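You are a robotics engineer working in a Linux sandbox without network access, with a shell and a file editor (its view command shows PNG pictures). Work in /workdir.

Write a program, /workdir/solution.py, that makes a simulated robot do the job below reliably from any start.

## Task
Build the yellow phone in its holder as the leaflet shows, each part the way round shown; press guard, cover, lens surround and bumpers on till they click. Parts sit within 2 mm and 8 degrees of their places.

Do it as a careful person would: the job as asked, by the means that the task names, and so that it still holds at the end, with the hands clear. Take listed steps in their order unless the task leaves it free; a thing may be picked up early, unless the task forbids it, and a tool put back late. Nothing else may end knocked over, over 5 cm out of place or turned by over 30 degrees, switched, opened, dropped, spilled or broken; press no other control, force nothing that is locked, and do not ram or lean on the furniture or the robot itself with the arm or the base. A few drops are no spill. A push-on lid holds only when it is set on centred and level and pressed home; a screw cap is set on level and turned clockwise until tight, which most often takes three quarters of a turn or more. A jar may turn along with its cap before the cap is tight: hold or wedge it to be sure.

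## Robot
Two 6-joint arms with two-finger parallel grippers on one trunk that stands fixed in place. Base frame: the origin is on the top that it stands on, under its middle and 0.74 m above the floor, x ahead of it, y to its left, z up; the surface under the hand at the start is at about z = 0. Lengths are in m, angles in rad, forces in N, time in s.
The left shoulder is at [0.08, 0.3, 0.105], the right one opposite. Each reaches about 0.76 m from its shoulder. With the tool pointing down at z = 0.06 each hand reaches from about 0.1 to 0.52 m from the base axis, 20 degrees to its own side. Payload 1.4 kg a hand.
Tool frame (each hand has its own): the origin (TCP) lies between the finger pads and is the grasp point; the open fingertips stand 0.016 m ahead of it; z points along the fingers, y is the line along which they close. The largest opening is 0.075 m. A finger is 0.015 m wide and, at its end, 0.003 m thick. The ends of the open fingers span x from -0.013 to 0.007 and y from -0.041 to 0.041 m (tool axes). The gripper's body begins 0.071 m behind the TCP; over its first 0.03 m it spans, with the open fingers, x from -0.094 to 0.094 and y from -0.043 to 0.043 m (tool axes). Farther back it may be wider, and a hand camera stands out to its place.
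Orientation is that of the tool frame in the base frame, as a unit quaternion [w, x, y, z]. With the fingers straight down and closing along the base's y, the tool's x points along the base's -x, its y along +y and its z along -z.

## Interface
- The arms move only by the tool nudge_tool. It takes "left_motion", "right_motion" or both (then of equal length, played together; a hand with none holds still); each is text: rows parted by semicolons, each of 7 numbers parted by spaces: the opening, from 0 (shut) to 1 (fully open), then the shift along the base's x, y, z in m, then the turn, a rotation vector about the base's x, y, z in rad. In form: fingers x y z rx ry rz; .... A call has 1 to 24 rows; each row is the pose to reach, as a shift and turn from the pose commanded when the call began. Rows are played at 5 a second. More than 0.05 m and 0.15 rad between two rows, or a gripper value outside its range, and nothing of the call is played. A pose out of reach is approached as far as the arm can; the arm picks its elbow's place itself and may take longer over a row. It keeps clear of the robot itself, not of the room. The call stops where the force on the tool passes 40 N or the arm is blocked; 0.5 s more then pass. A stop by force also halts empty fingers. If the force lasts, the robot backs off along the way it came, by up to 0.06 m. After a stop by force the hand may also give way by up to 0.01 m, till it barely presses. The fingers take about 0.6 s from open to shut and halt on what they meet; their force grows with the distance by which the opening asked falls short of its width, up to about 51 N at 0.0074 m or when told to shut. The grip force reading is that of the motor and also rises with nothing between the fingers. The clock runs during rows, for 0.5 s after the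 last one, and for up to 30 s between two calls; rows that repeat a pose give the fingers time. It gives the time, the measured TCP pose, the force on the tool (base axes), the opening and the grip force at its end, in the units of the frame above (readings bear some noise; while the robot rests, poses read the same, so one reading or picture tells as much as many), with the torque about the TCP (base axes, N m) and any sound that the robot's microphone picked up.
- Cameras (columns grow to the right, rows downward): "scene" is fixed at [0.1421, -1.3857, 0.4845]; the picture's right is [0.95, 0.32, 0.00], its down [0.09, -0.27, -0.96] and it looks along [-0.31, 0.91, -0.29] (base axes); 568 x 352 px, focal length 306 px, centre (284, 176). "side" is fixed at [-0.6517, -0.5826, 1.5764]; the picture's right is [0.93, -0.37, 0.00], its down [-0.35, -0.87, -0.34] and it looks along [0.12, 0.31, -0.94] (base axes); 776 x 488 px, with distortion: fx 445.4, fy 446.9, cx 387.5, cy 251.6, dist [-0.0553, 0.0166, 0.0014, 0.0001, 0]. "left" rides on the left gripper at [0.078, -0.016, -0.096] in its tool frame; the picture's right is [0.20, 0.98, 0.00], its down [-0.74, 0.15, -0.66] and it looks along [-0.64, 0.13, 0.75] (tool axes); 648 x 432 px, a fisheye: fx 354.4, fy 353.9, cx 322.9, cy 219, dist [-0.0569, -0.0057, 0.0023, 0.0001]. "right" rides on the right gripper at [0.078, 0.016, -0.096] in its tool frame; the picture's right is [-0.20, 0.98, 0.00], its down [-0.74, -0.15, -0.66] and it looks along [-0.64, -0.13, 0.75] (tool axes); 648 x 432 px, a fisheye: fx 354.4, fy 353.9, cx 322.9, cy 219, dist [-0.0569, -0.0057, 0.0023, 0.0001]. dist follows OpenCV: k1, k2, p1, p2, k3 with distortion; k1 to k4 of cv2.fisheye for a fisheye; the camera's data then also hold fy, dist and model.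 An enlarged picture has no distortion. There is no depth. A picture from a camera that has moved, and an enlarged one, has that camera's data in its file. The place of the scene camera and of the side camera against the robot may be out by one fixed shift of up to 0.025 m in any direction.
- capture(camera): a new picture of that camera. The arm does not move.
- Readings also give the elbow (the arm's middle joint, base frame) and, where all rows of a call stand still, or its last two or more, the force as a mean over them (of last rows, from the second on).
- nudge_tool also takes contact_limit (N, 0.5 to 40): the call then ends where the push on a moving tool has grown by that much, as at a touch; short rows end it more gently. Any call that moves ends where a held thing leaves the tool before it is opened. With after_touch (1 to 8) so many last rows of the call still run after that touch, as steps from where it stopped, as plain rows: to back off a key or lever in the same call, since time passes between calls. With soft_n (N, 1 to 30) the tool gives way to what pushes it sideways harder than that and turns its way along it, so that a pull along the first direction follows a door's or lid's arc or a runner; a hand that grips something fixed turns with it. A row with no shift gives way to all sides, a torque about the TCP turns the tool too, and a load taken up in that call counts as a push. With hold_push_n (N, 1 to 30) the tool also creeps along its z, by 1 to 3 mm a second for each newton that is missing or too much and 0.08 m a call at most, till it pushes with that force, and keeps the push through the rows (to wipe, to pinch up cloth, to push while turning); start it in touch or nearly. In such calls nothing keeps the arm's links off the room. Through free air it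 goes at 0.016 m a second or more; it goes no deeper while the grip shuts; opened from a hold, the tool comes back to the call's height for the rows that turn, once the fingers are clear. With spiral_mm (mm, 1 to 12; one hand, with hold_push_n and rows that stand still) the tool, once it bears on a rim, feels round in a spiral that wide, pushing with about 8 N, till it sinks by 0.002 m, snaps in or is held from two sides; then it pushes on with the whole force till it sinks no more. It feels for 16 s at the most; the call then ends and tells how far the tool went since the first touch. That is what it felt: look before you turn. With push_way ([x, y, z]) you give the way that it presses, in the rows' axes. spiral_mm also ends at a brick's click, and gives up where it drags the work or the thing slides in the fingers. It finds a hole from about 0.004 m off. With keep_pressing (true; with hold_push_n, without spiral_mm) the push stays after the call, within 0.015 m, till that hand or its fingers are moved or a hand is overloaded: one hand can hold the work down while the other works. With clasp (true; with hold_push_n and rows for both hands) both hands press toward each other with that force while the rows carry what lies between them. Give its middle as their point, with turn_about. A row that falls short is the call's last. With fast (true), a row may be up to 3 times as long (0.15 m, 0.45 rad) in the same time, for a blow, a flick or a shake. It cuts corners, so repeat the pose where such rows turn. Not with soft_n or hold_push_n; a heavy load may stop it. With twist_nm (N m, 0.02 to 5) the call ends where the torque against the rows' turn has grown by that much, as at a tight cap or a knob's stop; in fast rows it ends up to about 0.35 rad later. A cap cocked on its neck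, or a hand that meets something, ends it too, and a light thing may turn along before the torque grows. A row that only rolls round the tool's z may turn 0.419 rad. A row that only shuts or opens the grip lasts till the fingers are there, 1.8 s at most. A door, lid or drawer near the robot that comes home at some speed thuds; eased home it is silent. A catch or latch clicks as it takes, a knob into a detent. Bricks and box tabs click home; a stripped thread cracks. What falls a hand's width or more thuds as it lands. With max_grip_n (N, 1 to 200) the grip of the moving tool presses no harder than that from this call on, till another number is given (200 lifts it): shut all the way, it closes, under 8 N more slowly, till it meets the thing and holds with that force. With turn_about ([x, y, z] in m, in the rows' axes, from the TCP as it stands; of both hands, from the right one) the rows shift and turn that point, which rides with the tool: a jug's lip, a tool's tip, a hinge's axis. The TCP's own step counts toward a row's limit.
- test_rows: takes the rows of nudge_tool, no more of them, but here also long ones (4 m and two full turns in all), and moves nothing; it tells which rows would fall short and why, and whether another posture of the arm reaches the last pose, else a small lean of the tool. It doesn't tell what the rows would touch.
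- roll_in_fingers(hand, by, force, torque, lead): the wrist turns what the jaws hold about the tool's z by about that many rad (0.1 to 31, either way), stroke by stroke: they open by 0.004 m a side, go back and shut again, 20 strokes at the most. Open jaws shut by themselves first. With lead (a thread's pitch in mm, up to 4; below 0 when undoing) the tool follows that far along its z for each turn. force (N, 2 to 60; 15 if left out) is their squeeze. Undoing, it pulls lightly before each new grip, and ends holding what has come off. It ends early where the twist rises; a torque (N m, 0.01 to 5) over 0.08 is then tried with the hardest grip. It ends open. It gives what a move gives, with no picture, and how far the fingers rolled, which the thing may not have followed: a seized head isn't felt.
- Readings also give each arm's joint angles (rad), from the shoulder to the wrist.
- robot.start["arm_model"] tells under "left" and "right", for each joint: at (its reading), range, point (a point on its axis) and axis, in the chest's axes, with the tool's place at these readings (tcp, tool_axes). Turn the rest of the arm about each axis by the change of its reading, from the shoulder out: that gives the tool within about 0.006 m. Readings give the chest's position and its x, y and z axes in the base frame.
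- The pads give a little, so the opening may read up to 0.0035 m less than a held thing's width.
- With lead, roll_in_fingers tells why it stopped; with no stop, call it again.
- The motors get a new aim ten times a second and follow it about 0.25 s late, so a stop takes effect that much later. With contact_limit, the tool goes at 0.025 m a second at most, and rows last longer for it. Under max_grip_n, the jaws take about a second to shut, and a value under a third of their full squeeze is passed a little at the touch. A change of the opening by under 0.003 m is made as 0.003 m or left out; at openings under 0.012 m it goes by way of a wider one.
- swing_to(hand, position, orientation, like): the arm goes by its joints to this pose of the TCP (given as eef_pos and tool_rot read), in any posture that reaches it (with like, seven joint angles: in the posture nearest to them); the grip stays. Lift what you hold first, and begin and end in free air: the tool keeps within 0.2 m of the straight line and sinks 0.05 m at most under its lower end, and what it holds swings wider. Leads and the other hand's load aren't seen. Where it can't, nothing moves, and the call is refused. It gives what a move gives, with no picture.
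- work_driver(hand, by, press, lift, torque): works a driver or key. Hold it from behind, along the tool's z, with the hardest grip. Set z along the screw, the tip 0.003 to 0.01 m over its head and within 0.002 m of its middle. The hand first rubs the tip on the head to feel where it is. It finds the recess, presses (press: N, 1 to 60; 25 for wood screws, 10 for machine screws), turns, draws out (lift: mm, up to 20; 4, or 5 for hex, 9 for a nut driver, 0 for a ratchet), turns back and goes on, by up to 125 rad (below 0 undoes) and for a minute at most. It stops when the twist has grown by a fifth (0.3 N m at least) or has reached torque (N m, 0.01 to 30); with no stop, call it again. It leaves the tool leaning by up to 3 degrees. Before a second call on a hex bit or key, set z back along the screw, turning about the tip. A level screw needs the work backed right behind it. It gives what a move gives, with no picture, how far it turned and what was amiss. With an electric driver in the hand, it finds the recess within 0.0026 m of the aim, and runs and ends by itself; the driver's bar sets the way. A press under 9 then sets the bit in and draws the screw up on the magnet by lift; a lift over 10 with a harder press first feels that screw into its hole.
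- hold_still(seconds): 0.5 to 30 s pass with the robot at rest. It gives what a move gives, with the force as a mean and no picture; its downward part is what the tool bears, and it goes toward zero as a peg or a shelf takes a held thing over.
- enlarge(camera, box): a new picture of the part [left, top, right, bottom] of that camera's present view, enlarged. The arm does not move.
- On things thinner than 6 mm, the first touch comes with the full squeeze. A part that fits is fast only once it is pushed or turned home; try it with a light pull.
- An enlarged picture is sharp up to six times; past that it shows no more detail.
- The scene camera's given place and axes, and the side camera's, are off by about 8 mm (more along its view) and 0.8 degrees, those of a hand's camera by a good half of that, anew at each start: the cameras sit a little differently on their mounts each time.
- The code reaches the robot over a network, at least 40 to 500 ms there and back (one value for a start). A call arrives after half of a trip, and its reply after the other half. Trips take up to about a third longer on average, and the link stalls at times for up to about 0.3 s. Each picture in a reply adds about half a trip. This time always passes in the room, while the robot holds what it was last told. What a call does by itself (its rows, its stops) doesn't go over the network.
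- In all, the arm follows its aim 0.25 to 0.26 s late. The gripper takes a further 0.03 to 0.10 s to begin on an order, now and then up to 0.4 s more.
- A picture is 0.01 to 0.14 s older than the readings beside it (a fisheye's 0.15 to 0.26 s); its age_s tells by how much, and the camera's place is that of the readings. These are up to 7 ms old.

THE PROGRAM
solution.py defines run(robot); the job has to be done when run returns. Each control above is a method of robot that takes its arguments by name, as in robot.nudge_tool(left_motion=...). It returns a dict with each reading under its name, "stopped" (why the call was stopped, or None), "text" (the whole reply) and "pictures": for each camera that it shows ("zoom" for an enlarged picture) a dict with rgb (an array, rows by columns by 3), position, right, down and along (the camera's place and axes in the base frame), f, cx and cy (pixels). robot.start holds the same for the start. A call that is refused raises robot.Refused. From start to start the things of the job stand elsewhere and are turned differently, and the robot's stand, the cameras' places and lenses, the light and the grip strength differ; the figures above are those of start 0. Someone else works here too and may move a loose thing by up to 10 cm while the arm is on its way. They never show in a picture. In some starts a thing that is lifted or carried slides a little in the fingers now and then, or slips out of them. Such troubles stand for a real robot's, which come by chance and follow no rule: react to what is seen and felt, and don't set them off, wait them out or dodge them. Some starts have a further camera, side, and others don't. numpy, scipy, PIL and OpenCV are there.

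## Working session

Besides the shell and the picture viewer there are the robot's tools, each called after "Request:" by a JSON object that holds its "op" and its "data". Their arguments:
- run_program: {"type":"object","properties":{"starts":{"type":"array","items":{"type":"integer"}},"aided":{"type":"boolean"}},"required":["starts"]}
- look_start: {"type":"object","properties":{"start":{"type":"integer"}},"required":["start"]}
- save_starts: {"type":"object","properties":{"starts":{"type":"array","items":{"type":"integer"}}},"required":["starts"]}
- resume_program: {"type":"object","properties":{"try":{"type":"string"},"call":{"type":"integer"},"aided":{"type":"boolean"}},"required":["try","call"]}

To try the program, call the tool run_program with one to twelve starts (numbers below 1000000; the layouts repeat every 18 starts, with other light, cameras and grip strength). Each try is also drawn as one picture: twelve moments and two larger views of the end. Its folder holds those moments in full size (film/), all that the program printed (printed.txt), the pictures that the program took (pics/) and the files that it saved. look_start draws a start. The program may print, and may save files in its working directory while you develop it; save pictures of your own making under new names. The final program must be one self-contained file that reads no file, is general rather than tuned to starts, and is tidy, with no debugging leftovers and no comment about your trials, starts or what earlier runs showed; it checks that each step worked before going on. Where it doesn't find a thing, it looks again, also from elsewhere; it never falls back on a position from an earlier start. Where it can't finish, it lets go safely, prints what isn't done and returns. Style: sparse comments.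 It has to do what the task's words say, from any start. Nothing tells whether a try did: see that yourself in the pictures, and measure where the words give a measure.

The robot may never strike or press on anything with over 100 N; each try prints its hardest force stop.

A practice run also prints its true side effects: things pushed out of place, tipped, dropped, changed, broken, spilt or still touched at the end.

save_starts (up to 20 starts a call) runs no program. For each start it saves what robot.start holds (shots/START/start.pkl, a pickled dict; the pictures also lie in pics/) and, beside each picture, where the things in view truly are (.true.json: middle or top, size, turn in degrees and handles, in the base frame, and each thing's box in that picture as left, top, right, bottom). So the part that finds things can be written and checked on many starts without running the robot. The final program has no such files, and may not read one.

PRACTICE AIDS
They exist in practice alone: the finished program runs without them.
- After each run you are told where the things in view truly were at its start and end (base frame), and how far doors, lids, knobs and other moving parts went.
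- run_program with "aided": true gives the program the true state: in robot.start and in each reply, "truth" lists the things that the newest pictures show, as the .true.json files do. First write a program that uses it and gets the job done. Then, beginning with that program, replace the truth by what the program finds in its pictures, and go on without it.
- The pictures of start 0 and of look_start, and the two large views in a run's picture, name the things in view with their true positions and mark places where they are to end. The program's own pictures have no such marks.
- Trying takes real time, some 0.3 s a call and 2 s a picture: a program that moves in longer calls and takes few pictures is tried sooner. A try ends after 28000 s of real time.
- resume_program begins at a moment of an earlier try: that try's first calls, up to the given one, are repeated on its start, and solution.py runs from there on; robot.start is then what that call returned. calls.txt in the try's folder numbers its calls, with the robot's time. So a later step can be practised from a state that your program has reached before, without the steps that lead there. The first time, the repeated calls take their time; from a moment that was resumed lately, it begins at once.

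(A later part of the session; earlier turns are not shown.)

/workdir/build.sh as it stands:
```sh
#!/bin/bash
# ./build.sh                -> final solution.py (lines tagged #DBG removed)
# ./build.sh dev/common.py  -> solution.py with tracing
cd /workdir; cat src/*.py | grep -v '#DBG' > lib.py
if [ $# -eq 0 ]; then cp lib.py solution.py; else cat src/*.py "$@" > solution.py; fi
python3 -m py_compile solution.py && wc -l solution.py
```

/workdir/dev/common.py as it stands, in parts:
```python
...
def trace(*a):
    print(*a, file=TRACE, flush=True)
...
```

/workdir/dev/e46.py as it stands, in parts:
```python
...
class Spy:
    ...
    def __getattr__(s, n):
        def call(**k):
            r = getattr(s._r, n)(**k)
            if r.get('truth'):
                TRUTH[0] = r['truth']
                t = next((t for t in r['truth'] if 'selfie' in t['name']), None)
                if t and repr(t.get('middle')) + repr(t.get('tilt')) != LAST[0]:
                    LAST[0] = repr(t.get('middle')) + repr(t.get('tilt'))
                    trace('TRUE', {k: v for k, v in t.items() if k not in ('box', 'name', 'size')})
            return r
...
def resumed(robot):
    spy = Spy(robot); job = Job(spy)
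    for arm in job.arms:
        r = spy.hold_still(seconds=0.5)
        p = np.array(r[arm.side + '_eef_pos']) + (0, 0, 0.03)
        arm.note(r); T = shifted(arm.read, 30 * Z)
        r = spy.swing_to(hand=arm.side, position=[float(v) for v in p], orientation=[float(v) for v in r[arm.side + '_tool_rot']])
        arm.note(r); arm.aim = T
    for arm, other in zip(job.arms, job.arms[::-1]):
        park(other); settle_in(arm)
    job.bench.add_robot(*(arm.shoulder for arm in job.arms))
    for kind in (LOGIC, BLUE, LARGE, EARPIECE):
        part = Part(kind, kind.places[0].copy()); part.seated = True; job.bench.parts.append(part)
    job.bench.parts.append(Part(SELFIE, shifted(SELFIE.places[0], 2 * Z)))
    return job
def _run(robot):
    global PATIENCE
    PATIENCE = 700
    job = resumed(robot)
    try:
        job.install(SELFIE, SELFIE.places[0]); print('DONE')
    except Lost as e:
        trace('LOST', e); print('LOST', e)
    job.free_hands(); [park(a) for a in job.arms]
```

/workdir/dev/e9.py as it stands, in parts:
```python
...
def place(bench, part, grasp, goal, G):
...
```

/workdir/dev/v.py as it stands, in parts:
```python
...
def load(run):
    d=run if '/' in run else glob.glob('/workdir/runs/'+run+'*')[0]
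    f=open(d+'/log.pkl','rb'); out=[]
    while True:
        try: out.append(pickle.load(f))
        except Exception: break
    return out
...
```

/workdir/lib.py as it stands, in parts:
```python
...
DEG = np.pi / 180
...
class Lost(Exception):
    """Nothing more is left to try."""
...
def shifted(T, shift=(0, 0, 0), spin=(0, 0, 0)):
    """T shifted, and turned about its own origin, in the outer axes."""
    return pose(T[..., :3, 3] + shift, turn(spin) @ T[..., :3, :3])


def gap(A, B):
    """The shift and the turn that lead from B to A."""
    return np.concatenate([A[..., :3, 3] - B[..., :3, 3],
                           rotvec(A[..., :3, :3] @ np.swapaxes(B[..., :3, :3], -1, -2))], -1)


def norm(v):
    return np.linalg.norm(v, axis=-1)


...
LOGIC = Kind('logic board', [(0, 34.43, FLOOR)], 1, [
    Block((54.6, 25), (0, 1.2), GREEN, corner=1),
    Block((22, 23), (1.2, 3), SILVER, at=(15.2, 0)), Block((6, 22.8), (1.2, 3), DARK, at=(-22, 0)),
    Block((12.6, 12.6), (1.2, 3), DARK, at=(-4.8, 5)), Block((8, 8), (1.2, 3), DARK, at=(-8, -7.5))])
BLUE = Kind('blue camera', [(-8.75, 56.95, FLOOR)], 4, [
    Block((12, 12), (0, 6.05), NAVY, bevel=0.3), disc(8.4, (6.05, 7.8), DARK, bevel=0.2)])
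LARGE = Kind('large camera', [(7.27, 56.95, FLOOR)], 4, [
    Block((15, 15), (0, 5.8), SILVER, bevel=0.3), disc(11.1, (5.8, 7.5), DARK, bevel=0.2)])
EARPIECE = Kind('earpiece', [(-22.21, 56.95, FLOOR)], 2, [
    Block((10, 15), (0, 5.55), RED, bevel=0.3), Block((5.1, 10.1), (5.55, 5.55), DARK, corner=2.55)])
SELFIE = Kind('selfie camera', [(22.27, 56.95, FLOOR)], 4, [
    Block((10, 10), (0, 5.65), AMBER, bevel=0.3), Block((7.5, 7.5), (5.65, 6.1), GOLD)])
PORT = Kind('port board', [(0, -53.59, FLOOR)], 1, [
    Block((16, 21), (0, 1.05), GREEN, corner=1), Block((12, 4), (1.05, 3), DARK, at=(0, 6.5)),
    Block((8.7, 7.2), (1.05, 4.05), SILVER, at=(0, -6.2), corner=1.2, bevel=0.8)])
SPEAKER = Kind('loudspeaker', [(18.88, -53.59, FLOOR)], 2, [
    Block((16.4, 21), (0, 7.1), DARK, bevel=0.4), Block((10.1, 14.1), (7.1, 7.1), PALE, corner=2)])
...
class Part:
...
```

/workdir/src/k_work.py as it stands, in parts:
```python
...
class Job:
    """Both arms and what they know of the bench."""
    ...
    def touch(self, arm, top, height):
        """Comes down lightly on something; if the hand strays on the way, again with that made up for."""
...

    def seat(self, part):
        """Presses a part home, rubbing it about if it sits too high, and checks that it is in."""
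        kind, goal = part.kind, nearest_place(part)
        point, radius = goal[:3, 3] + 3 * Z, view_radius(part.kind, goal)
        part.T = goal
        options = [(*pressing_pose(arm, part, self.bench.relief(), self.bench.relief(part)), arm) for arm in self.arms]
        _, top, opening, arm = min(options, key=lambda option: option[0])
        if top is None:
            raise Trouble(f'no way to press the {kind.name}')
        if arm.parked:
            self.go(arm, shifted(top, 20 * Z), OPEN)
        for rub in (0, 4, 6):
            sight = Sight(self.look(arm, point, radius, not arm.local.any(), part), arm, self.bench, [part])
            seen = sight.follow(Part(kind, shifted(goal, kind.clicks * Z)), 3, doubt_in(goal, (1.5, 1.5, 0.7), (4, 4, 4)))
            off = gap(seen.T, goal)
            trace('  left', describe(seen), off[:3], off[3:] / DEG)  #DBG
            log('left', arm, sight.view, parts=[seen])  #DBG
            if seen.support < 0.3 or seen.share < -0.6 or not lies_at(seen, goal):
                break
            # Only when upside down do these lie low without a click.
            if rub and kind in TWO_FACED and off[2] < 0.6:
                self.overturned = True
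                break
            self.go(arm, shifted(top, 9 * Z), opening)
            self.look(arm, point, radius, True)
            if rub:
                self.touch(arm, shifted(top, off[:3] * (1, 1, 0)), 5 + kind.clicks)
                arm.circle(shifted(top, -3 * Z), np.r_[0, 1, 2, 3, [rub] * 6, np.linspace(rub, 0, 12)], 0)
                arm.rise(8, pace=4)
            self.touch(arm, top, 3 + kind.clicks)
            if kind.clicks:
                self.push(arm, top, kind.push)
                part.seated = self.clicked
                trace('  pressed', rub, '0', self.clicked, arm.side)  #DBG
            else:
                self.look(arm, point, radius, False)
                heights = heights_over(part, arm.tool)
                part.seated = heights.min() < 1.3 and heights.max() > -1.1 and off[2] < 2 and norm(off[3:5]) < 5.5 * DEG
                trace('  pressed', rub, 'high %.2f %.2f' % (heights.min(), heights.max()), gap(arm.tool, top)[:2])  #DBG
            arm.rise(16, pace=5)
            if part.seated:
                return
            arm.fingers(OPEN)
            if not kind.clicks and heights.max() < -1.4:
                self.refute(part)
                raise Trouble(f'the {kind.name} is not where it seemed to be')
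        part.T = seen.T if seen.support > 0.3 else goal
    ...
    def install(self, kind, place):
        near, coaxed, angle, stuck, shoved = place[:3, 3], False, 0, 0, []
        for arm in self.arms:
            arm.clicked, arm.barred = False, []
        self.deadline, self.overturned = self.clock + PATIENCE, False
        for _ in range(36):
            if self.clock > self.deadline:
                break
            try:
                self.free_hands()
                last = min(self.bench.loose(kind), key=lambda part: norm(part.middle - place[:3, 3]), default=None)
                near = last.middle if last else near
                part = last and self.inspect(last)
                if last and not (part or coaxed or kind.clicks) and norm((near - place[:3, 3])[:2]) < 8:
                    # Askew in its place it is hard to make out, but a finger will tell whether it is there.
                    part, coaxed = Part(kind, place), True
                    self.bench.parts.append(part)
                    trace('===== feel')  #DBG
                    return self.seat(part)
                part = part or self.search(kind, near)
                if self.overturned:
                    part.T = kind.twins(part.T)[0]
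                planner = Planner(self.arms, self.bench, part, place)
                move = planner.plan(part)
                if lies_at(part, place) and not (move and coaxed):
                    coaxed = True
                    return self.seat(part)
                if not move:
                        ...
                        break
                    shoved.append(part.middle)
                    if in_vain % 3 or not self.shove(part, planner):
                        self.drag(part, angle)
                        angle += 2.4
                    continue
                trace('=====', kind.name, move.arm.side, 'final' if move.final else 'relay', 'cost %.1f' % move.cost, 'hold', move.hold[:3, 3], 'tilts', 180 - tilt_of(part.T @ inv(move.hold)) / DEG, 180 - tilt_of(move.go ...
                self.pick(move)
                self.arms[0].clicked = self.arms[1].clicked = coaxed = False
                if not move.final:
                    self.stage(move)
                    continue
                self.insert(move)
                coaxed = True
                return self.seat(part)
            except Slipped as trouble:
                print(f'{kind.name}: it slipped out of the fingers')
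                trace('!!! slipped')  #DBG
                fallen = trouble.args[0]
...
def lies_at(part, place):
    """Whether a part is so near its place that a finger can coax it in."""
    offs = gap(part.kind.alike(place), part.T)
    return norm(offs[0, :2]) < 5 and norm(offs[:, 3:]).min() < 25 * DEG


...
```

View /workdir/pics/b.jpg

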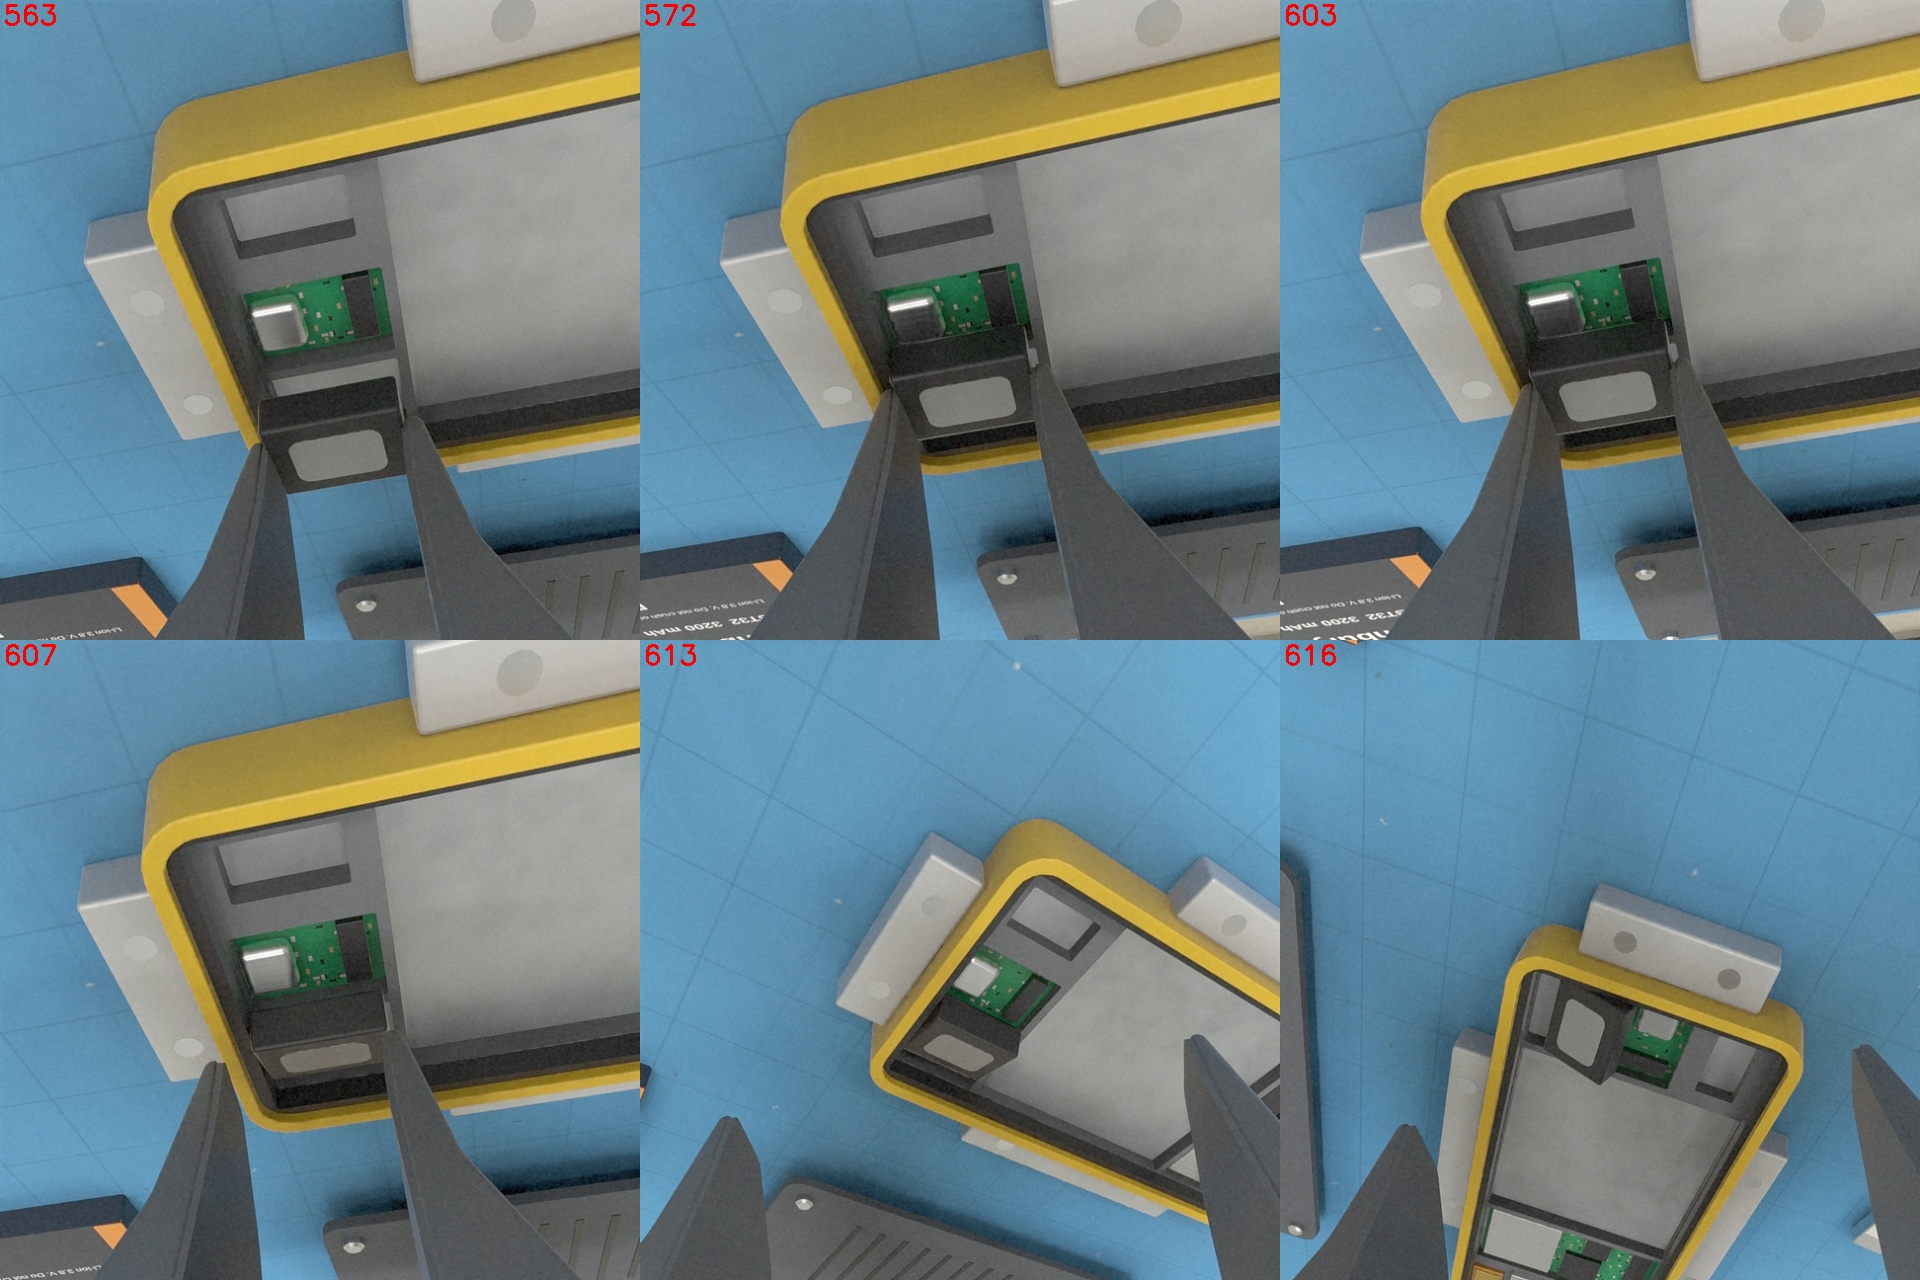

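```bash
cd /workdir; python3 - <<'E'
p='src/k_work.py'; s=open(p).read()
def sub(old,new):
    global s
    assert s.count(old)==1,old; s=s.replace(old,new)
sub('''    def seat(self, part):
''','''    def seat(self, part, unseen=False):
''')
sub('''            off = gap(seen.T, goal)
''','''            shows = seen.support >= 0.3 and seen.share >= -0.6 and lies_at(seen, goal)
            off = gap(seen.T, goal) * shows
''')
sub('''            if seen.support < 0.3 or seen.share < -0.6 or not lies_at(seen, goal):
                break
''','''            if not (shows or unseen):
                break
''')
sub('''                part.seated = heights.min() < 1.3 and heights.max() > -1.1 and off[2] < 2 and norm(off[3:5]) < 5.5 * DEG
''','''                level = shows and off[2] < 2 and norm(off[3:5]) < 5.5 * DEG
                part.seated = level and heights.min() < 1.3 and heights.max() > -1.1
''')
sub('''        near, coaxed, angle, stuck, shoved = place[:3, 3], False, 0, 0, []
''','''        near, coaxed, felt, angle, stuck, shoved = place[:3, 3], False, 0, 0, 0, []
''')
sub('''                if last and not (part or coaxed or kind.clicks) and norm((near - place[:3, 3])[:2]) < 8:
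''','''                if last and not (part or kind.clicks) and felt < 2 and norm((near - place[:3, 3])[:2]) < 8:
''')
sub('''                    part, coaxed = Part(kind, place), True
''','''                    part, coaxed, felt = Part(kind, place), True, felt + 1
''')
sub('''                    trace('===== feel')  #DBG
                    return self.seat(part)
''','''                    trace('===== feel')  #DBG
                    return self.seat(part, unseen=True)
''')
sub('''coaxed = False
                if not move.final''','''coaxed = False
                felt = 0
                if not move.final''')
open(p,'w').write(s)
s=open('dev/e46.py').read()
s=s.replace("'selfie' in","'loudsp' in").replace("(LOGIC, BLUE, LARGE, EARPIECE)","(LOGIC, BLUE, LARGE, EARPIECE, SELFIE, PORT)").replace("Part(SELFIE, shifted(SELFIE.places[0], 2 * Z))","Part(SPEAKER, SPEAKER.places[0].copy())").replace("job.install(SELFIE, SELFIE.places[0])","job.install(SPEAKER, SPEAKER.places[0])").replace("PATIENCE = 700","PATIENCE = 300")
s=s.replace("def _run(robot):","""def _no_search(self, kind, near): raise Lost('search')
Job.search = _no_search
def _run(robot):""")
open('dev/e51.py','w').write(s)
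E
cat dev/h.py | head -60
```

```text
import sys; sys.path[:0]=['/workdir','/workdir/dev']
from v import *
import time
np.set_printoptions(precision=2,suppress=True,linewidth=200)
class FakeArm:
    def __init__(s,e):
        s.opening=e['opening']; s.errors=None; s.balance=[e['balance']]*3; s._m=inv(e['tool'])@e['cam'][1]; s.tool=e['tool']
    def mount(s,_): return s._m
    def ahead(s,p): return p[...,0]>-255
    hand_solids=Arm.hand_solids; hand_hulls=Arm.hand_hulls
def bench_of(e):
    b=Bench(); b.robot=e.get('robot',pose((-370,0,0))); b.leaflet=e['leaflet']; b.stands=list(e['stands'])
    for st in b.stands: b.fixed.paint(st,STAND)
    for n,T,seated in e['bench']:
        p=Part(K[n],T); p.seated=seated; b.parts.append(p)
    return b
def part_of(e,i=0): return Part(K[e['parts'][i][0]],e['parts'][i][1])
def sight_of(e):
    b=bench_of(e); wo=[]
    if e['parts'] and e['tag']!='tile':
        p=part_of(e); wo=[q for q in b.parts if q.kind is p.kind and norm(q.middle-p.middle)<8]
    return Sight(view_of(e),FakeArm(e),b,wo)
def describe(p):
    if p is None: return 'none'
    return '%s %s t%.0f y%.0f w%.0f sh%.2f su%.2f' % (p.kind.name[:7], p.middle.round(1), tilt_of(p.T) / DEG, np.arctan2(p.T[1, 0], p.T[0, 0]) / DEG, p.worth, p.share, p.support)
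import types, json
def arms_of(s,bench):
    import off
    _,arms,F=off.layout(s%18)
    for a in arms: a.relief=bench.fixed
    return arms
def full_bench(e):
    b=bench_of(e)
    if b.leaflet is not None:
        a,c=b.leaflet[0],b.leaflet[1]; d=unit(c-a)
        b.add_leaflet(pose((a+c)/2,turn(Z*(np.arctan2(d[1],d[0])-np.pi/2))))
    return b
def mdesc(m):
    if not m: return 'none'
    return '%s %s c%.1f t%.0f/%.0f hold %s open %.1f goal %s'%(m.arm.side[0],'F' if m.final else 'r',m.cost,180-tilt_of(m.part.T@inv(m.hold))/DEG,180-tilt_of(m.goal@inv(m.hold))/DEG,m.hold[:3,3].round(1),m.opening,m.goal[:3,3].round())
KEY={'logic board':'logic','blue camera':'blue cam','large camera':'large','earpiece':'earp','selfie camera':'selfie','port board':'port','loudspeaker':'loud','vibration motor':'motor','guard':'guard','battery':'battery','cover':'back cover','lens surround':'surround','bumper':'bumper'}
FS={}
def F_of(run):
    import off
    s=int(run.split('start')[1])%18
    if s not in FS: FS[s]=off.layout(s)[2]
    return FS[s]
def true_of(e,name,F,near=None):
    c=[t for t in e.get('truth') or [] if KEY[name] in t['name'] and 'centre' in t]
    if not c: return None
    t=min(c,key=lambda t:0 if near is None else norm(np.array(t['centre'])*1000-F-near))
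    return np.array(t['centre'])*1000-F, t.get('tilt'), t['yaw']+90
def tdesc(t): return 'none' if t is None else '%s t%.0f y%.0f'%(t[0].round(1),t[1],t[2])
```

Request:
{"op": "save_starts", "data": {"starts": [259]}}

```text
shots/259: start.pkl, pics/000_scene.true.json, pics/000_right.true.json, pics/000_left.true.json, pics/000_side.true.json
```

```bash
cd /workdir; python3 - <<'E'
import pickle,numpy as np
S=pickle.load(open('shots/259/start.pkl','rb'))
def fr(x):
    if isinstance(x,dict): return {k:fr(v) for k,v in x.items() if k not in('rgb','truth')}
    if isinstance(x,np.ndarray): return ('A',x.tolist())
    if isinstance(x,np.generic): return x.item()
    return x
open('dev/s259.py','w').write('\n\nSTART0 = %r\nSHAPE0 = %r\n'%(fr(S),S['pictures']['left']['rgb'].shape))
E
./build.sh dev/common.py dev/s259.py dev/e51.py
```

```text
2516 solution.py
```

Request:
{"op": "resume_program", "data": {"try": "051_start259", "call": 552, "aided": true}}

```text
start 259: the program ran to its end; ended at 1241 s after 56 calls; force stops 0; side effects: none; picture: runs/053_start259/film.png
truly, at the start (base frame, m): large camera module middle [0.457, 0.186, 0.013], turned 172.0 degrees; selfie camera module middle [0.434, 0.091, 0.012], turned -7.0 degrees; vibration motor middle [0.291, 0.072, 0.012], turned -98.0 degrees; black loudspeaker middle [0.411, -0.102, 0.013], turned 129.0 degrees; green port board middle [0.365, -0.08, 0.018], turned -90.0 degrees; green logic board middle [0.45, 0.225, 0.018], turned -90.0 degrees; orange-banded battery middle [0.465, -0.05, 0.013], turned -90.0 degrees; white board guard middle [0.45, 0.295, 0.018], turned -90.0 degrees; ribbed back cover middle [0.48, 0.09, 0.019], turned -90.0 degrees; silver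 lens surround middle [0.465, -0.125, 0.018], turned -90.0 degrees; orange corner bumper middle [0.327, -0.071, 0.012], turned 14.0 degrees; orange corner bumper middle [0.311, -0.113, 0.012], turned -95.0 degrees; orange corner bumper middle [0.312, -0.24, 0.003], turned -75.0 degrees; yellow polishing cloth middle [0.458, -0.339, 0.016], its own corners [[0.453, -0.342, 0.001], [0.412, -0.431, 0.002], [0.473, -0.447, 0.009], [0.538, -0.222, 0.003]], 36% lying open; yellow phone frame middle [0.37, 0.09, 0.016], turned -90.0 degrees; blue work board middle [0.38, 0.09, 0.009], turned -90.0 degrees
truly, at the end (base frame, m): large camera module middle [0.377, 0.147, 0.017], turned 0.0 degrees; blue camera module middle [0.361, 0.146, 0.017], turned 0.0 degrees; selfie camera module middle [0.392, 0.146, 0.016], turned -90.0 degrees; red earpiece middle [0.347, 0.147, 0.016], turned -89.0 degrees; vibration motor middle [0.291, 0.072, 0.012], turned -98.0 degrees; black loudspeaker middle [0.383, 0.036, 0.019], turned 90.0 degrees; green port board middle [0.369, 0.037, 0.015], turned -90.0 degrees; green logic board middle [0.369, 0.124, 0.015], turned -90.0 degrees; orange-banded battery middle [0.465, -0.05, 0.013], turned -90.0 degrees; white board guard middle [0.45, 0.295, 0.018], turned -90.0 degrees; ribbed back cover middle [0.48, 0.09, 0.019], turned -90.0 degrees; orange corner bumper middle [0.327, -0.071, 0.012], turned 14.0 degrees; orange corner bumper middle [0.311, -0.113, 0.012], turned -95.0 degrees; yellow polishing cloth middle [0.458, -0.339, 0.016], its own corners [[0.453, -0.342, 0.001], [0.412, -0.431, 0.002], [0.473, -0.447, 0.009], [0.538, -0.222, 0.003]], 36% lying open; purple screen cloth middle [0.467, 0.558, 0.014], its own corners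 [[0.36, 0.602, 0.009], [0.376, 0.579, 0.001], [0.546, 0.534, 0.001], [0.541, 0.64, 0.001]], 36% lying open; yellow phone frame middle [0.37, 0.09, 0.016], turned -90.0 degrees
DONE
```

```bash
cd /workdir; cut -c1-200 runs/053_start259/trace.txt | tail -75; sed -n '/^def pressing_pose/,/^$/p' src/j_plan.py
```

```text
TRUE {'centre': [0.383, 0.036, 0.019], 'yaw': 90.0, 'tilt': 21, 'foot_top_z': [0.013, 0.025]}
.1148 r 1  [387.1  21.7  79.1] off [0.1 1.  0.9] [-0.1  0.1 -0.1] F [ 0.  -0.3 -0.4] op 74.6  
.1152 r 13  [ 270.9 -441.3  134.5] off [-0.9  1.3  0.5] [0.4 0.2 0.3] F [ 2.2 -2.2  2.7] op 74.6  
.1155 l 12  [269.5 108.6 130.6] off [ 0.5  1.4 -0.7] [-0.  -0.   0.4] F [-1.6  1.9 -1. ] op 74.4  
fingers 0.78 [-2.51 -4.47 -2.89]
.1157 l 5  [-18.9  38.6  67. ] off [-0.1  1.8  1.6] [-0.  0. -0.] F [ 0.5  0.7 -0.1] op 74.4  
.1161 l 12  [-1.2 39.3 73.9] off [ 1.2  0.7 -0.4] [-0.1  0.4  0.3] F [-1.  -0.2  0. ] op 74.4  
.1164 l 12  [ 0.1 40.2 69.2] off [-0.1 -0.2 -0.7] [ 0.1  0.2 -0.3] F [-0.9  0.2 -0.8] op 74.4  
.1168 l 12  [ 1.6 20.7 77.3] off [-1.6 -0.7  1.2] [ 0.2  0.  -0.3] F [ 1.2 -1.2 -0.3] op 74.4  
.1173 l 20  [-101.4  349.2  132.8] off [-0.9 -1.3  2.3] [-0.3  0.1  0.5] F [2.5 0.6 1.3] op 74.4  
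.1176 r 12  [ 269.3 -110.3  130.7] off [ 0.7  0.3 -0.7] [-0.5  0.1 -0.2] F [-2.5 -1.8 -2.2] op 74.6  
fingers 0.98 [  3.14   3.79 -11.47]
.1178 r 5  [ 301.1 -248.8  130.1] off [-1.1 -1.2 -0.1] [ 0.  -0.1  0.5] F [-0.9 -0.4 -0.2] op 74.6  
.1181 r 8  [196.9 -19.9 129.6] off [ 3.1 -0.1  0.3] [-0.1 -0.2 -0.1] F [-0.6  0.4  1.3] op 74.6  
.1184 r 6  [-17.3 -44.1  72.3] off [ 1.2 -0.4 -3.7] [-0.4 -0.   0. ] F [-0.1 -0.3  1.4] op 74.6  
.1187 r 12  [ -7.1 -48.9  73.2] off [ 0.3  1.7 -0.7] [-0.1 -0.3  0.3] F [-2.4 -2.2 -0.8] op 74.6  
.1190 r 11  [ -8.1 -45.9  69.4] off [ 1.9 -0.5 -1.7] [-0.1  0.2 -0.1] F [-0.5 -0.3 -0.1] op 74.6  
.1194 r 11  [ -7.  -28.5  75.4] off [-0.3  0.3  2. ] [ 0.1 -0.   0. ] F [-4.4 -3.5 -2. ] op 74.6  
.1198 r 14  [-103.7 -546.4  135.7] off [-0.3  4.3  0.5] [0.4 0.2 0.2] F [-0.3  0.4  0. ] op 74.6  
.1201 l 12  [  9.2 -46.6  72.2] off [ 1.1 -0.1 -1.4] [0.2 0.1 0.2] F [ 2.5 -3.1  1.4] op 74.4  
.1202 l 2  [  9.5 -46.9  71.9] off [ 0.8  0.2 -1.2] [0.1 0.  0.2] F [-0.3  0.2  0.2] op 74.4  
  rig 0.81 152 [-1.11 -0.26 -0.06] [ 0.07 -0.01 -0.01] sd [0.12 0.52 0.51]
  inspect loudspeaker [ 15.6 -53.7  20.4] t1 y0 w-22 sh-0.25 su0.55
  [pic 0 inspect]
.1207 l 11  [ 19.1 -54.   72.7] off [-0.2  0.4 -0.9] [0.1 0.2 0.3] F [-4.2  2.2 -1. ] op 74.4  
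.1208 l 2  [ 19.1 -54.1  72.9] off [-0.2  0.5 -1.1] [0.1 0.3 0.4] F [-1.4  0.7 -0.4] op 74.4  
  rig 0.99 149 [-0.47 -0.53  0.16] [ 0.15  0.06 -0.15] sd [0.36 0.24 0.26]
  inspect loudspeaker [ 15.5 -54.1  20.6] t1 y1 w-93 sh-0.25 su0.54
  [pic 1 inspect]
===== feel
  rig 0.99 105 [ 0.13  0.05 -0.07] [ 0.01  0.01 -0.05] sd [0.18 0.16 0.28]
  left loudspeaker [ 19.  -54.2  16.4] t1 y-0 w-252 sh-0.34 su0.52 [ 0.21 -0.62 -0.45] [-0.64 -1.16 -0.41]
  [pic 2 left]
.1213 l 2  [ 18.8 -54.9  72.1] off [-0.3  0.8 -0.2] [-0.1  0.1  0.1] F [ 0.5 -0.4 -0.3] op 0.0  
.1214 l 4  [ 18.8 -54.6  41.3] off [0.1 1.  0.7] [-0.2 -0.3  0.3] F [ 4.4 -3.3  0.1] op 0.0  
.1216 l 3  [ 18.6 -54.7  30.2] off [ 0.3  1.1 -0.8] [-0.1 -0.   0.2] F [ 0.7 -0.3  0.7] op 0.0  
  rig 1.00 56 [ 0.21 -0.13 -0.04] [-0.    0.04 -0.06] sd [0.32 0.49 0.96]
TRUE {'centre': [0.383, 0.036, 0.019], 'yaw': 90.0, 'tilt': 22, 'foot_top_z': [0.013, 0.025]}
.1220 l 16  [ 19.7 -53.8  24. ] off [-0.8  0.2 -0.6] [-0. -0.  0.] F [-0.5  0.9  0.3] op 0.0  
.1223 l 16  [ 19.7 -53.9  23.9] off [-0.9  0.3 -0.5] [ 0.   0.1 -0. ] F [ 0.2 -1.3  0.1] op 0.0  
.1228 l 16  [ 17.5 -53.8  22.3] off [1.4 0.2 1.1] [-0.1 -0.3  0.1] F [-3.1  1.8 -0.2] op 0.0  
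.1231 l 16  [ 19.  -53.5  24.3] off [-0.1 -0.1 -0.9] [ 0.2  0.1 -0. ] F [ 0.  -0.4  0.8] op 0.0  
.1233 l 6  [ 19.4 -53.9  21.1] off [-0.6  0.3 -5.7] [0.3 0.2 0.1] F [ 2.1 -0.2  2.8] op 0.0  
  rig 1.00 54 [0.74 0.7  0.48] [-0.   -0.03  0.06] sd [0.24 0.35 0.68]
  pressed 0 high 1.12 1.12 [1.31 0.38]
.1235 l 5  [ 18.9 -52.3  34.3] off [ 1.2 -0.8  3.3] [-0.4 -0.2 -0.1] F [ 1.   0.  -0.6] op 0.0  
.1236 l 2 {'max_grip_n': 200} [ 19.1 -52.2  34.2] off [ 1.  -0.9  3.4] [-0.4 -0.2 -0.1] F [-0.1  0.1  0.1] op 0.0  
.1237 l 1  [ 19.  -51.8  40.6] off [ 0.1 -0.4  1.4] [ 0.  -0.1  0.1] F [ 0.1 -1.  -0.1] op 0.0  
.1238 l 2  [ 18.7 -51.5  77.8] off [ 0.4 -0.4  2.2] [-0.2 -0.2  0. ] F [ 0.6 -0.1 -0.9] op 0.0  
.1241 l 11  [-99.7 346.9 138.2] off [-1.   1.8 -3. ] [ 0.   0.2 -0.1] F [1.2 0.1 0.3] op 74.9  
END real 439 s, cpu 10 s, 307 MB
def pressing_pose(arm, part, relief, beside):
    """The cost, tool pose and opening with which the fingertips bear on the part's top and on nothing beside it."""
    # The surround is a ring: a fingertip goes aslant across each of its long sides.
    opening = 21.0 * (part.kind is SURROUND)
    way = part.middle - arm.shoulder
    leans = np.arange(-4, 5)[:, None] * 8 * DEG
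    if opening:
        R = (turn(Z * np.array([48, 132, 228, 312])[:, None] * DEG) @ DOWN @ turn(leans * Y)[:, None]).reshape(-1, 3, 3)
    else:
        rolls = turn(Z * np.arange(0, 360, 15)[:, None] * DEG) @ DOWN
        R = (turn(leans * unit(np.cross(Z, way)))[:, None] @ rolls).reshape(-1, 3, 3)
    R = R[np.isfinite(reach_cost(arm, pose(part.middle, R), opening))]
    if not len(R):
        return np.inf, None, opening
    shifts = np.stack(np.mgrid[-2:3, -2:3, :1], -1).reshape(-1, 3) * 1.2 * (not opening)
    # A leaning fingertip touches with its lowest corner, which is to come down near the middle.
    low = R[:, :, 0] * np.clip(-R[:, 2, :1] * 30, -5, 5)
    tools = pose(part.middle + shifts[:, None] - low, R).reshape(-1, 4, 4)
    tools = shifted(tools, relief.lift(tools, hand_points(opening - 0.6, opening, 0))[:, None] * Z)
    room = np.array([beside.lift(tools, hand_points(opening - 0.6, opening, margin)) < -0.3 for margin in (0.3, 1, 2, 3)])
    cost = (reach_cost(arm, tools, opening) + 6 * (1 + tools[:, 2, 2]) ** 0.5 + 0.4 * np.repeat(norm(shifts), len(R))
            + np.where(arm.parked, 1.3, 0.4 * norm(gap(tools, arm.tool)[:, 3:])) - room.sum(0) - 5 * room[0])
    return cost.min(), tools[cost.argmin()], opening
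```

```bash
cd /workdir; python3 - <<'E'
import glob,re,numpy as np,collections
D=collections.defaultdict(list)
for f in sorted(glob.glob('runs/0[34]*/trace.txt')):
    if int(f.split('/')[1][:3])<33: continue
    left=None
    for l in open(f):
        m=re.match(r'  left (.+?) \[.*t(\d+) y\S+ w(\S+) sh(\S+) su(\S+)',l)
        if m: left=(m[1],int(m[2]),float(m[3]),float(m[4]),float(m[5]))
        m=re.match(r'  pressed (\d) high (\S+) (\S+)',l)
        if m and left: D[left[0]].append((float(m[2]),float(m[3]),int(m[1]),*left[1:],f.split('/')[1]))
for k,v in D.items():
    a=np.array([x[:7] for x in v]); ok=a[(a[:,0]<1.3)&(a[:,1]>-1.1)]
    print(k,len(ok),'of',len(a),'h pct',np.percentile(ok[:,0],[0,5,50,90,97,100]).round(2),'w',np.percentile(ok[:,4],[0,3,10,50]).round(),'sh',np.percentile(ok[:,5],[0,3,10,50]).round(2),'su',np.percentile(ok[:,6],[0,3,10,50]).round(2))
    print('    ',[(x[0],x[2],x[3],x[4],x[6],x[7]) for x in v if 0.6<x[0]<2])
E
```

```text
logic board 79 of 79 h pct [-0.32 -0.12  0.14  0.34  0.41  0.49] w [ 16. 409. 550. 718.] sh [-0.03 -0.01  0.02  0.07] su [0.39 0.6  0.67 0.75]
     []
blue camera 55 of 55 h pct [-0.34 -0.24 -0.06  0.14  0.33  0.42] w [ 29.  41.  68. 164.] sh [-0.15 -0.07  0.09  0.2 ] su [0.6  0.67 0.69 0.78]
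     []
large camera 67 of 68 h pct [-0.06 -0.01  0.2   0.42  0.47  0.62] w [-80.  68.  89. 133.] sh [-0.4  -0.36 -0.31 -0.23] su [0.49 0.71 0.76 0.81]
     [(0.62, 0, 2, 144.0, 0.82, '041_start213')]
earpiece 63 of 63 h pct [-1.03 -0.45 -0.2   0.01  0.03  0.27] w [-283.   74.  161.  221.] sh [-0.83  0.04  0.2   0.38] su [0.44 0.61 0.72 0.89]
     []
selfie camera 73 of 74 h pct [-0.84 -0.68 -0.28  0.04  0.11  1.15] w [ 27.  79.  91. 192.] sh [0.12 0.26 0.39 0.54] su [0.6  0.65 0.69 0.82]
     [(1.15, 0, 3, 27.0, 0.65, '039_start209')]
port board 58 of 61 h pct [-1.92 -0.11  0.15  0.32  0.42  1.27] w [-401.   40.   82.  208.] sh [-0.47 -0.35 -0.26 -0.02] su [0.38 0.54 0.68 0.84]
     [(1.99, 0, 0, -391.0, 0.39, '038_start169'), (1.27, 4, 0, -401.0, 0.38, '038_start169')]
loudspeaker 51 of 52 h pct [-0.97 -0.77 -0.44 -0.16 -0.02  0.22] w [-156.  -46.   -2.  143.] sh [-0.38 -0.35 -0.3  -0.15] su [0.44 0.54 0.62 0.77]
     []
vibration motor 56 of 89 h pct [-0.36 -0.32 -0.16  0.1   0.16  0.49] w [-70.  -4.  18. 100.] sh [-0.41 -0.27 -0.19 -0.12] su [0.3  0.51 0.56 0.75]
     []
battery 58 of 99 h pct [-0.77 -0.41 -0.14  0.15  0.34  0.47] w [-685.  382.  877. 1514.] sh [-0.17 -0.04  0.12  0.26] su [0.55 0.61 0.64 0.77]
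     [(1.97, 0, 4, 643.0, 0.65, '042_start7'), (1.99, 4, 4, 791.0, 0.81, '042_start7')]
```

```bash
cd /workdir; python3 - <<'E'
p='src/k_work.py'; s=open(p).read()
def sub(old,new):
    global s
    assert s.count(old)==1,old; s=s.replace(old,new)
sub('''            if rub:
                self.touch(arm, shifted(top, off[:3] * (1, 1, 0)), 5 + kind.clicks)
''','''            if not kind.clicks and (unseen or seen.worth < -200):
                rub = max(rub, 4)
            if rub:
                self.touch(arm, shifted(top, off[:3] * (1, 1, 0)), 5 + kind.clicks)
''')
sub('heights.min() < 1.3 and','heights.min() < 0.75 + 0.04 * rub and')
open(p,'w').write(s)
E
./build.sh dev/common.py dev/s259.py dev/e51.py
```

```text
2518 solution.py
```

Request:
{"op": "resume_program", "data": {"try": "051_start259", "call": 552, "aided": true}}

```text
start 259: the program ran to its end; ended at 1433 s after 144 calls; force stops 0; side effects: none; picture: runs/054_start259/film.png
truly, at the start (base frame, m): large camera module middle [0.457, 0.186, 0.013], turned 172.0 degrees; selfie camera module middle [0.434, 0.091, 0.012], turned -7.0 degrees; vibration motor middle [0.291, 0.072, 0.012], turned -98.0 degrees; black loudspeaker middle [0.411, -0.102, 0.013], turned 129.0 degrees; green port board middle [0.365, -0.08, 0.018], turned -90.0 degrees; green logic board middle [0.45, 0.225, 0.018], turned -90.0 degrees; orange-banded battery middle [0.465, -0.05, 0.013], turned -90.0 degrees; white board guard middle [0.45, 0.295, 0.018], turned -90.0 degrees; ribbed back cover middle [0.48, 0.09, 0.019], turned -90.0 degrees; silver lens surround middle [0.465, -0.125, 0.018], turned -90.0 degrees; orange corner bumper middle [0.327, -0.071, 0.012], turned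 14.0 degrees; orange corner bumper middle [0.311, -0.113, 0.012], turned -95.0 degrees; orange corner bumper middle [0.312, -0.24, 0.003], turned -75.0 degrees; yellow polishing cloth middle [0.458, -0.339, 0.016], its own corners [[0.453, -0.342, 0.001], [0.412, -0.431, 0.002], [0.473, -0.447, 0.009], [0.538, -0.222, 0.003]], 36% lying open; yellow phone frame middle [0.37, 0.09, 0.016], turned -90.0 degrees; blue work board middle [0.38, 0.09, 0.009], turned -90.0 degrees
truly, at the end (base frame, m): large camera module middle [0.377, 0.147, 0.017], turned 0.0 degrees; blue camera module middle [0.361, 0.146, 0.017], turned 0.0 degrees; selfie camera module middle [0.392, 0.146, 0.016], turned -90.0 degrees; red earpiece middle [0.347, 0.147, 0.016], turned -89.0 degrees; vibration motor middle [0.291, 0.072, 0.012], turned -98.0 degrees; black loudspeaker middle [0.383, 0.035, 0.019], turned 90.0 degrees; green port board middle [0.369, 0.037, 0.015], turned -90.0 degrees; green logic board middle [0.369, 0.124, 0.015], turned -90.0 degrees; orange-banded battery middle [0.465, -0.05, 0.013], turned -90.0 degrees; white board guard middle [0.45, 0.295, 0.018], turned -90.0 degrees; ribbed back cover middle [0.48, 0.09, 0.019], turned -90.0 degrees; orange corner bumper middle [0.327, -0.071, 0.012], turned 14.0 degrees; orange corner bumper middle [0.311, -0.113, 0.012], turned -95.0 degrees; yellow polishing cloth middle [0.458, -0.339, 0.016], its own corners [[0.453, -0.342, 0.001], [0.412, -0.431, 0.002], [0.473, -0.447, 0.009], [0.538, -0.222, 0.003]], 36% lying open; purple screen cloth middle [0.467, 0.558, 0.014], its own corners [[0.36, 0.602, 0.009], [0.376, 0.579, 0.001], [0.546, 0.534, 0.001], [0.541, 0.64, 0.001]], 36% lying open; yellow phone frame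 middle [0.37, 0.09, 0.016], turned -90.0 degrees
loudspeaker: the loudspeaker did not go home
loudspeaker: the loudspeaker did not go home
LOST search
```

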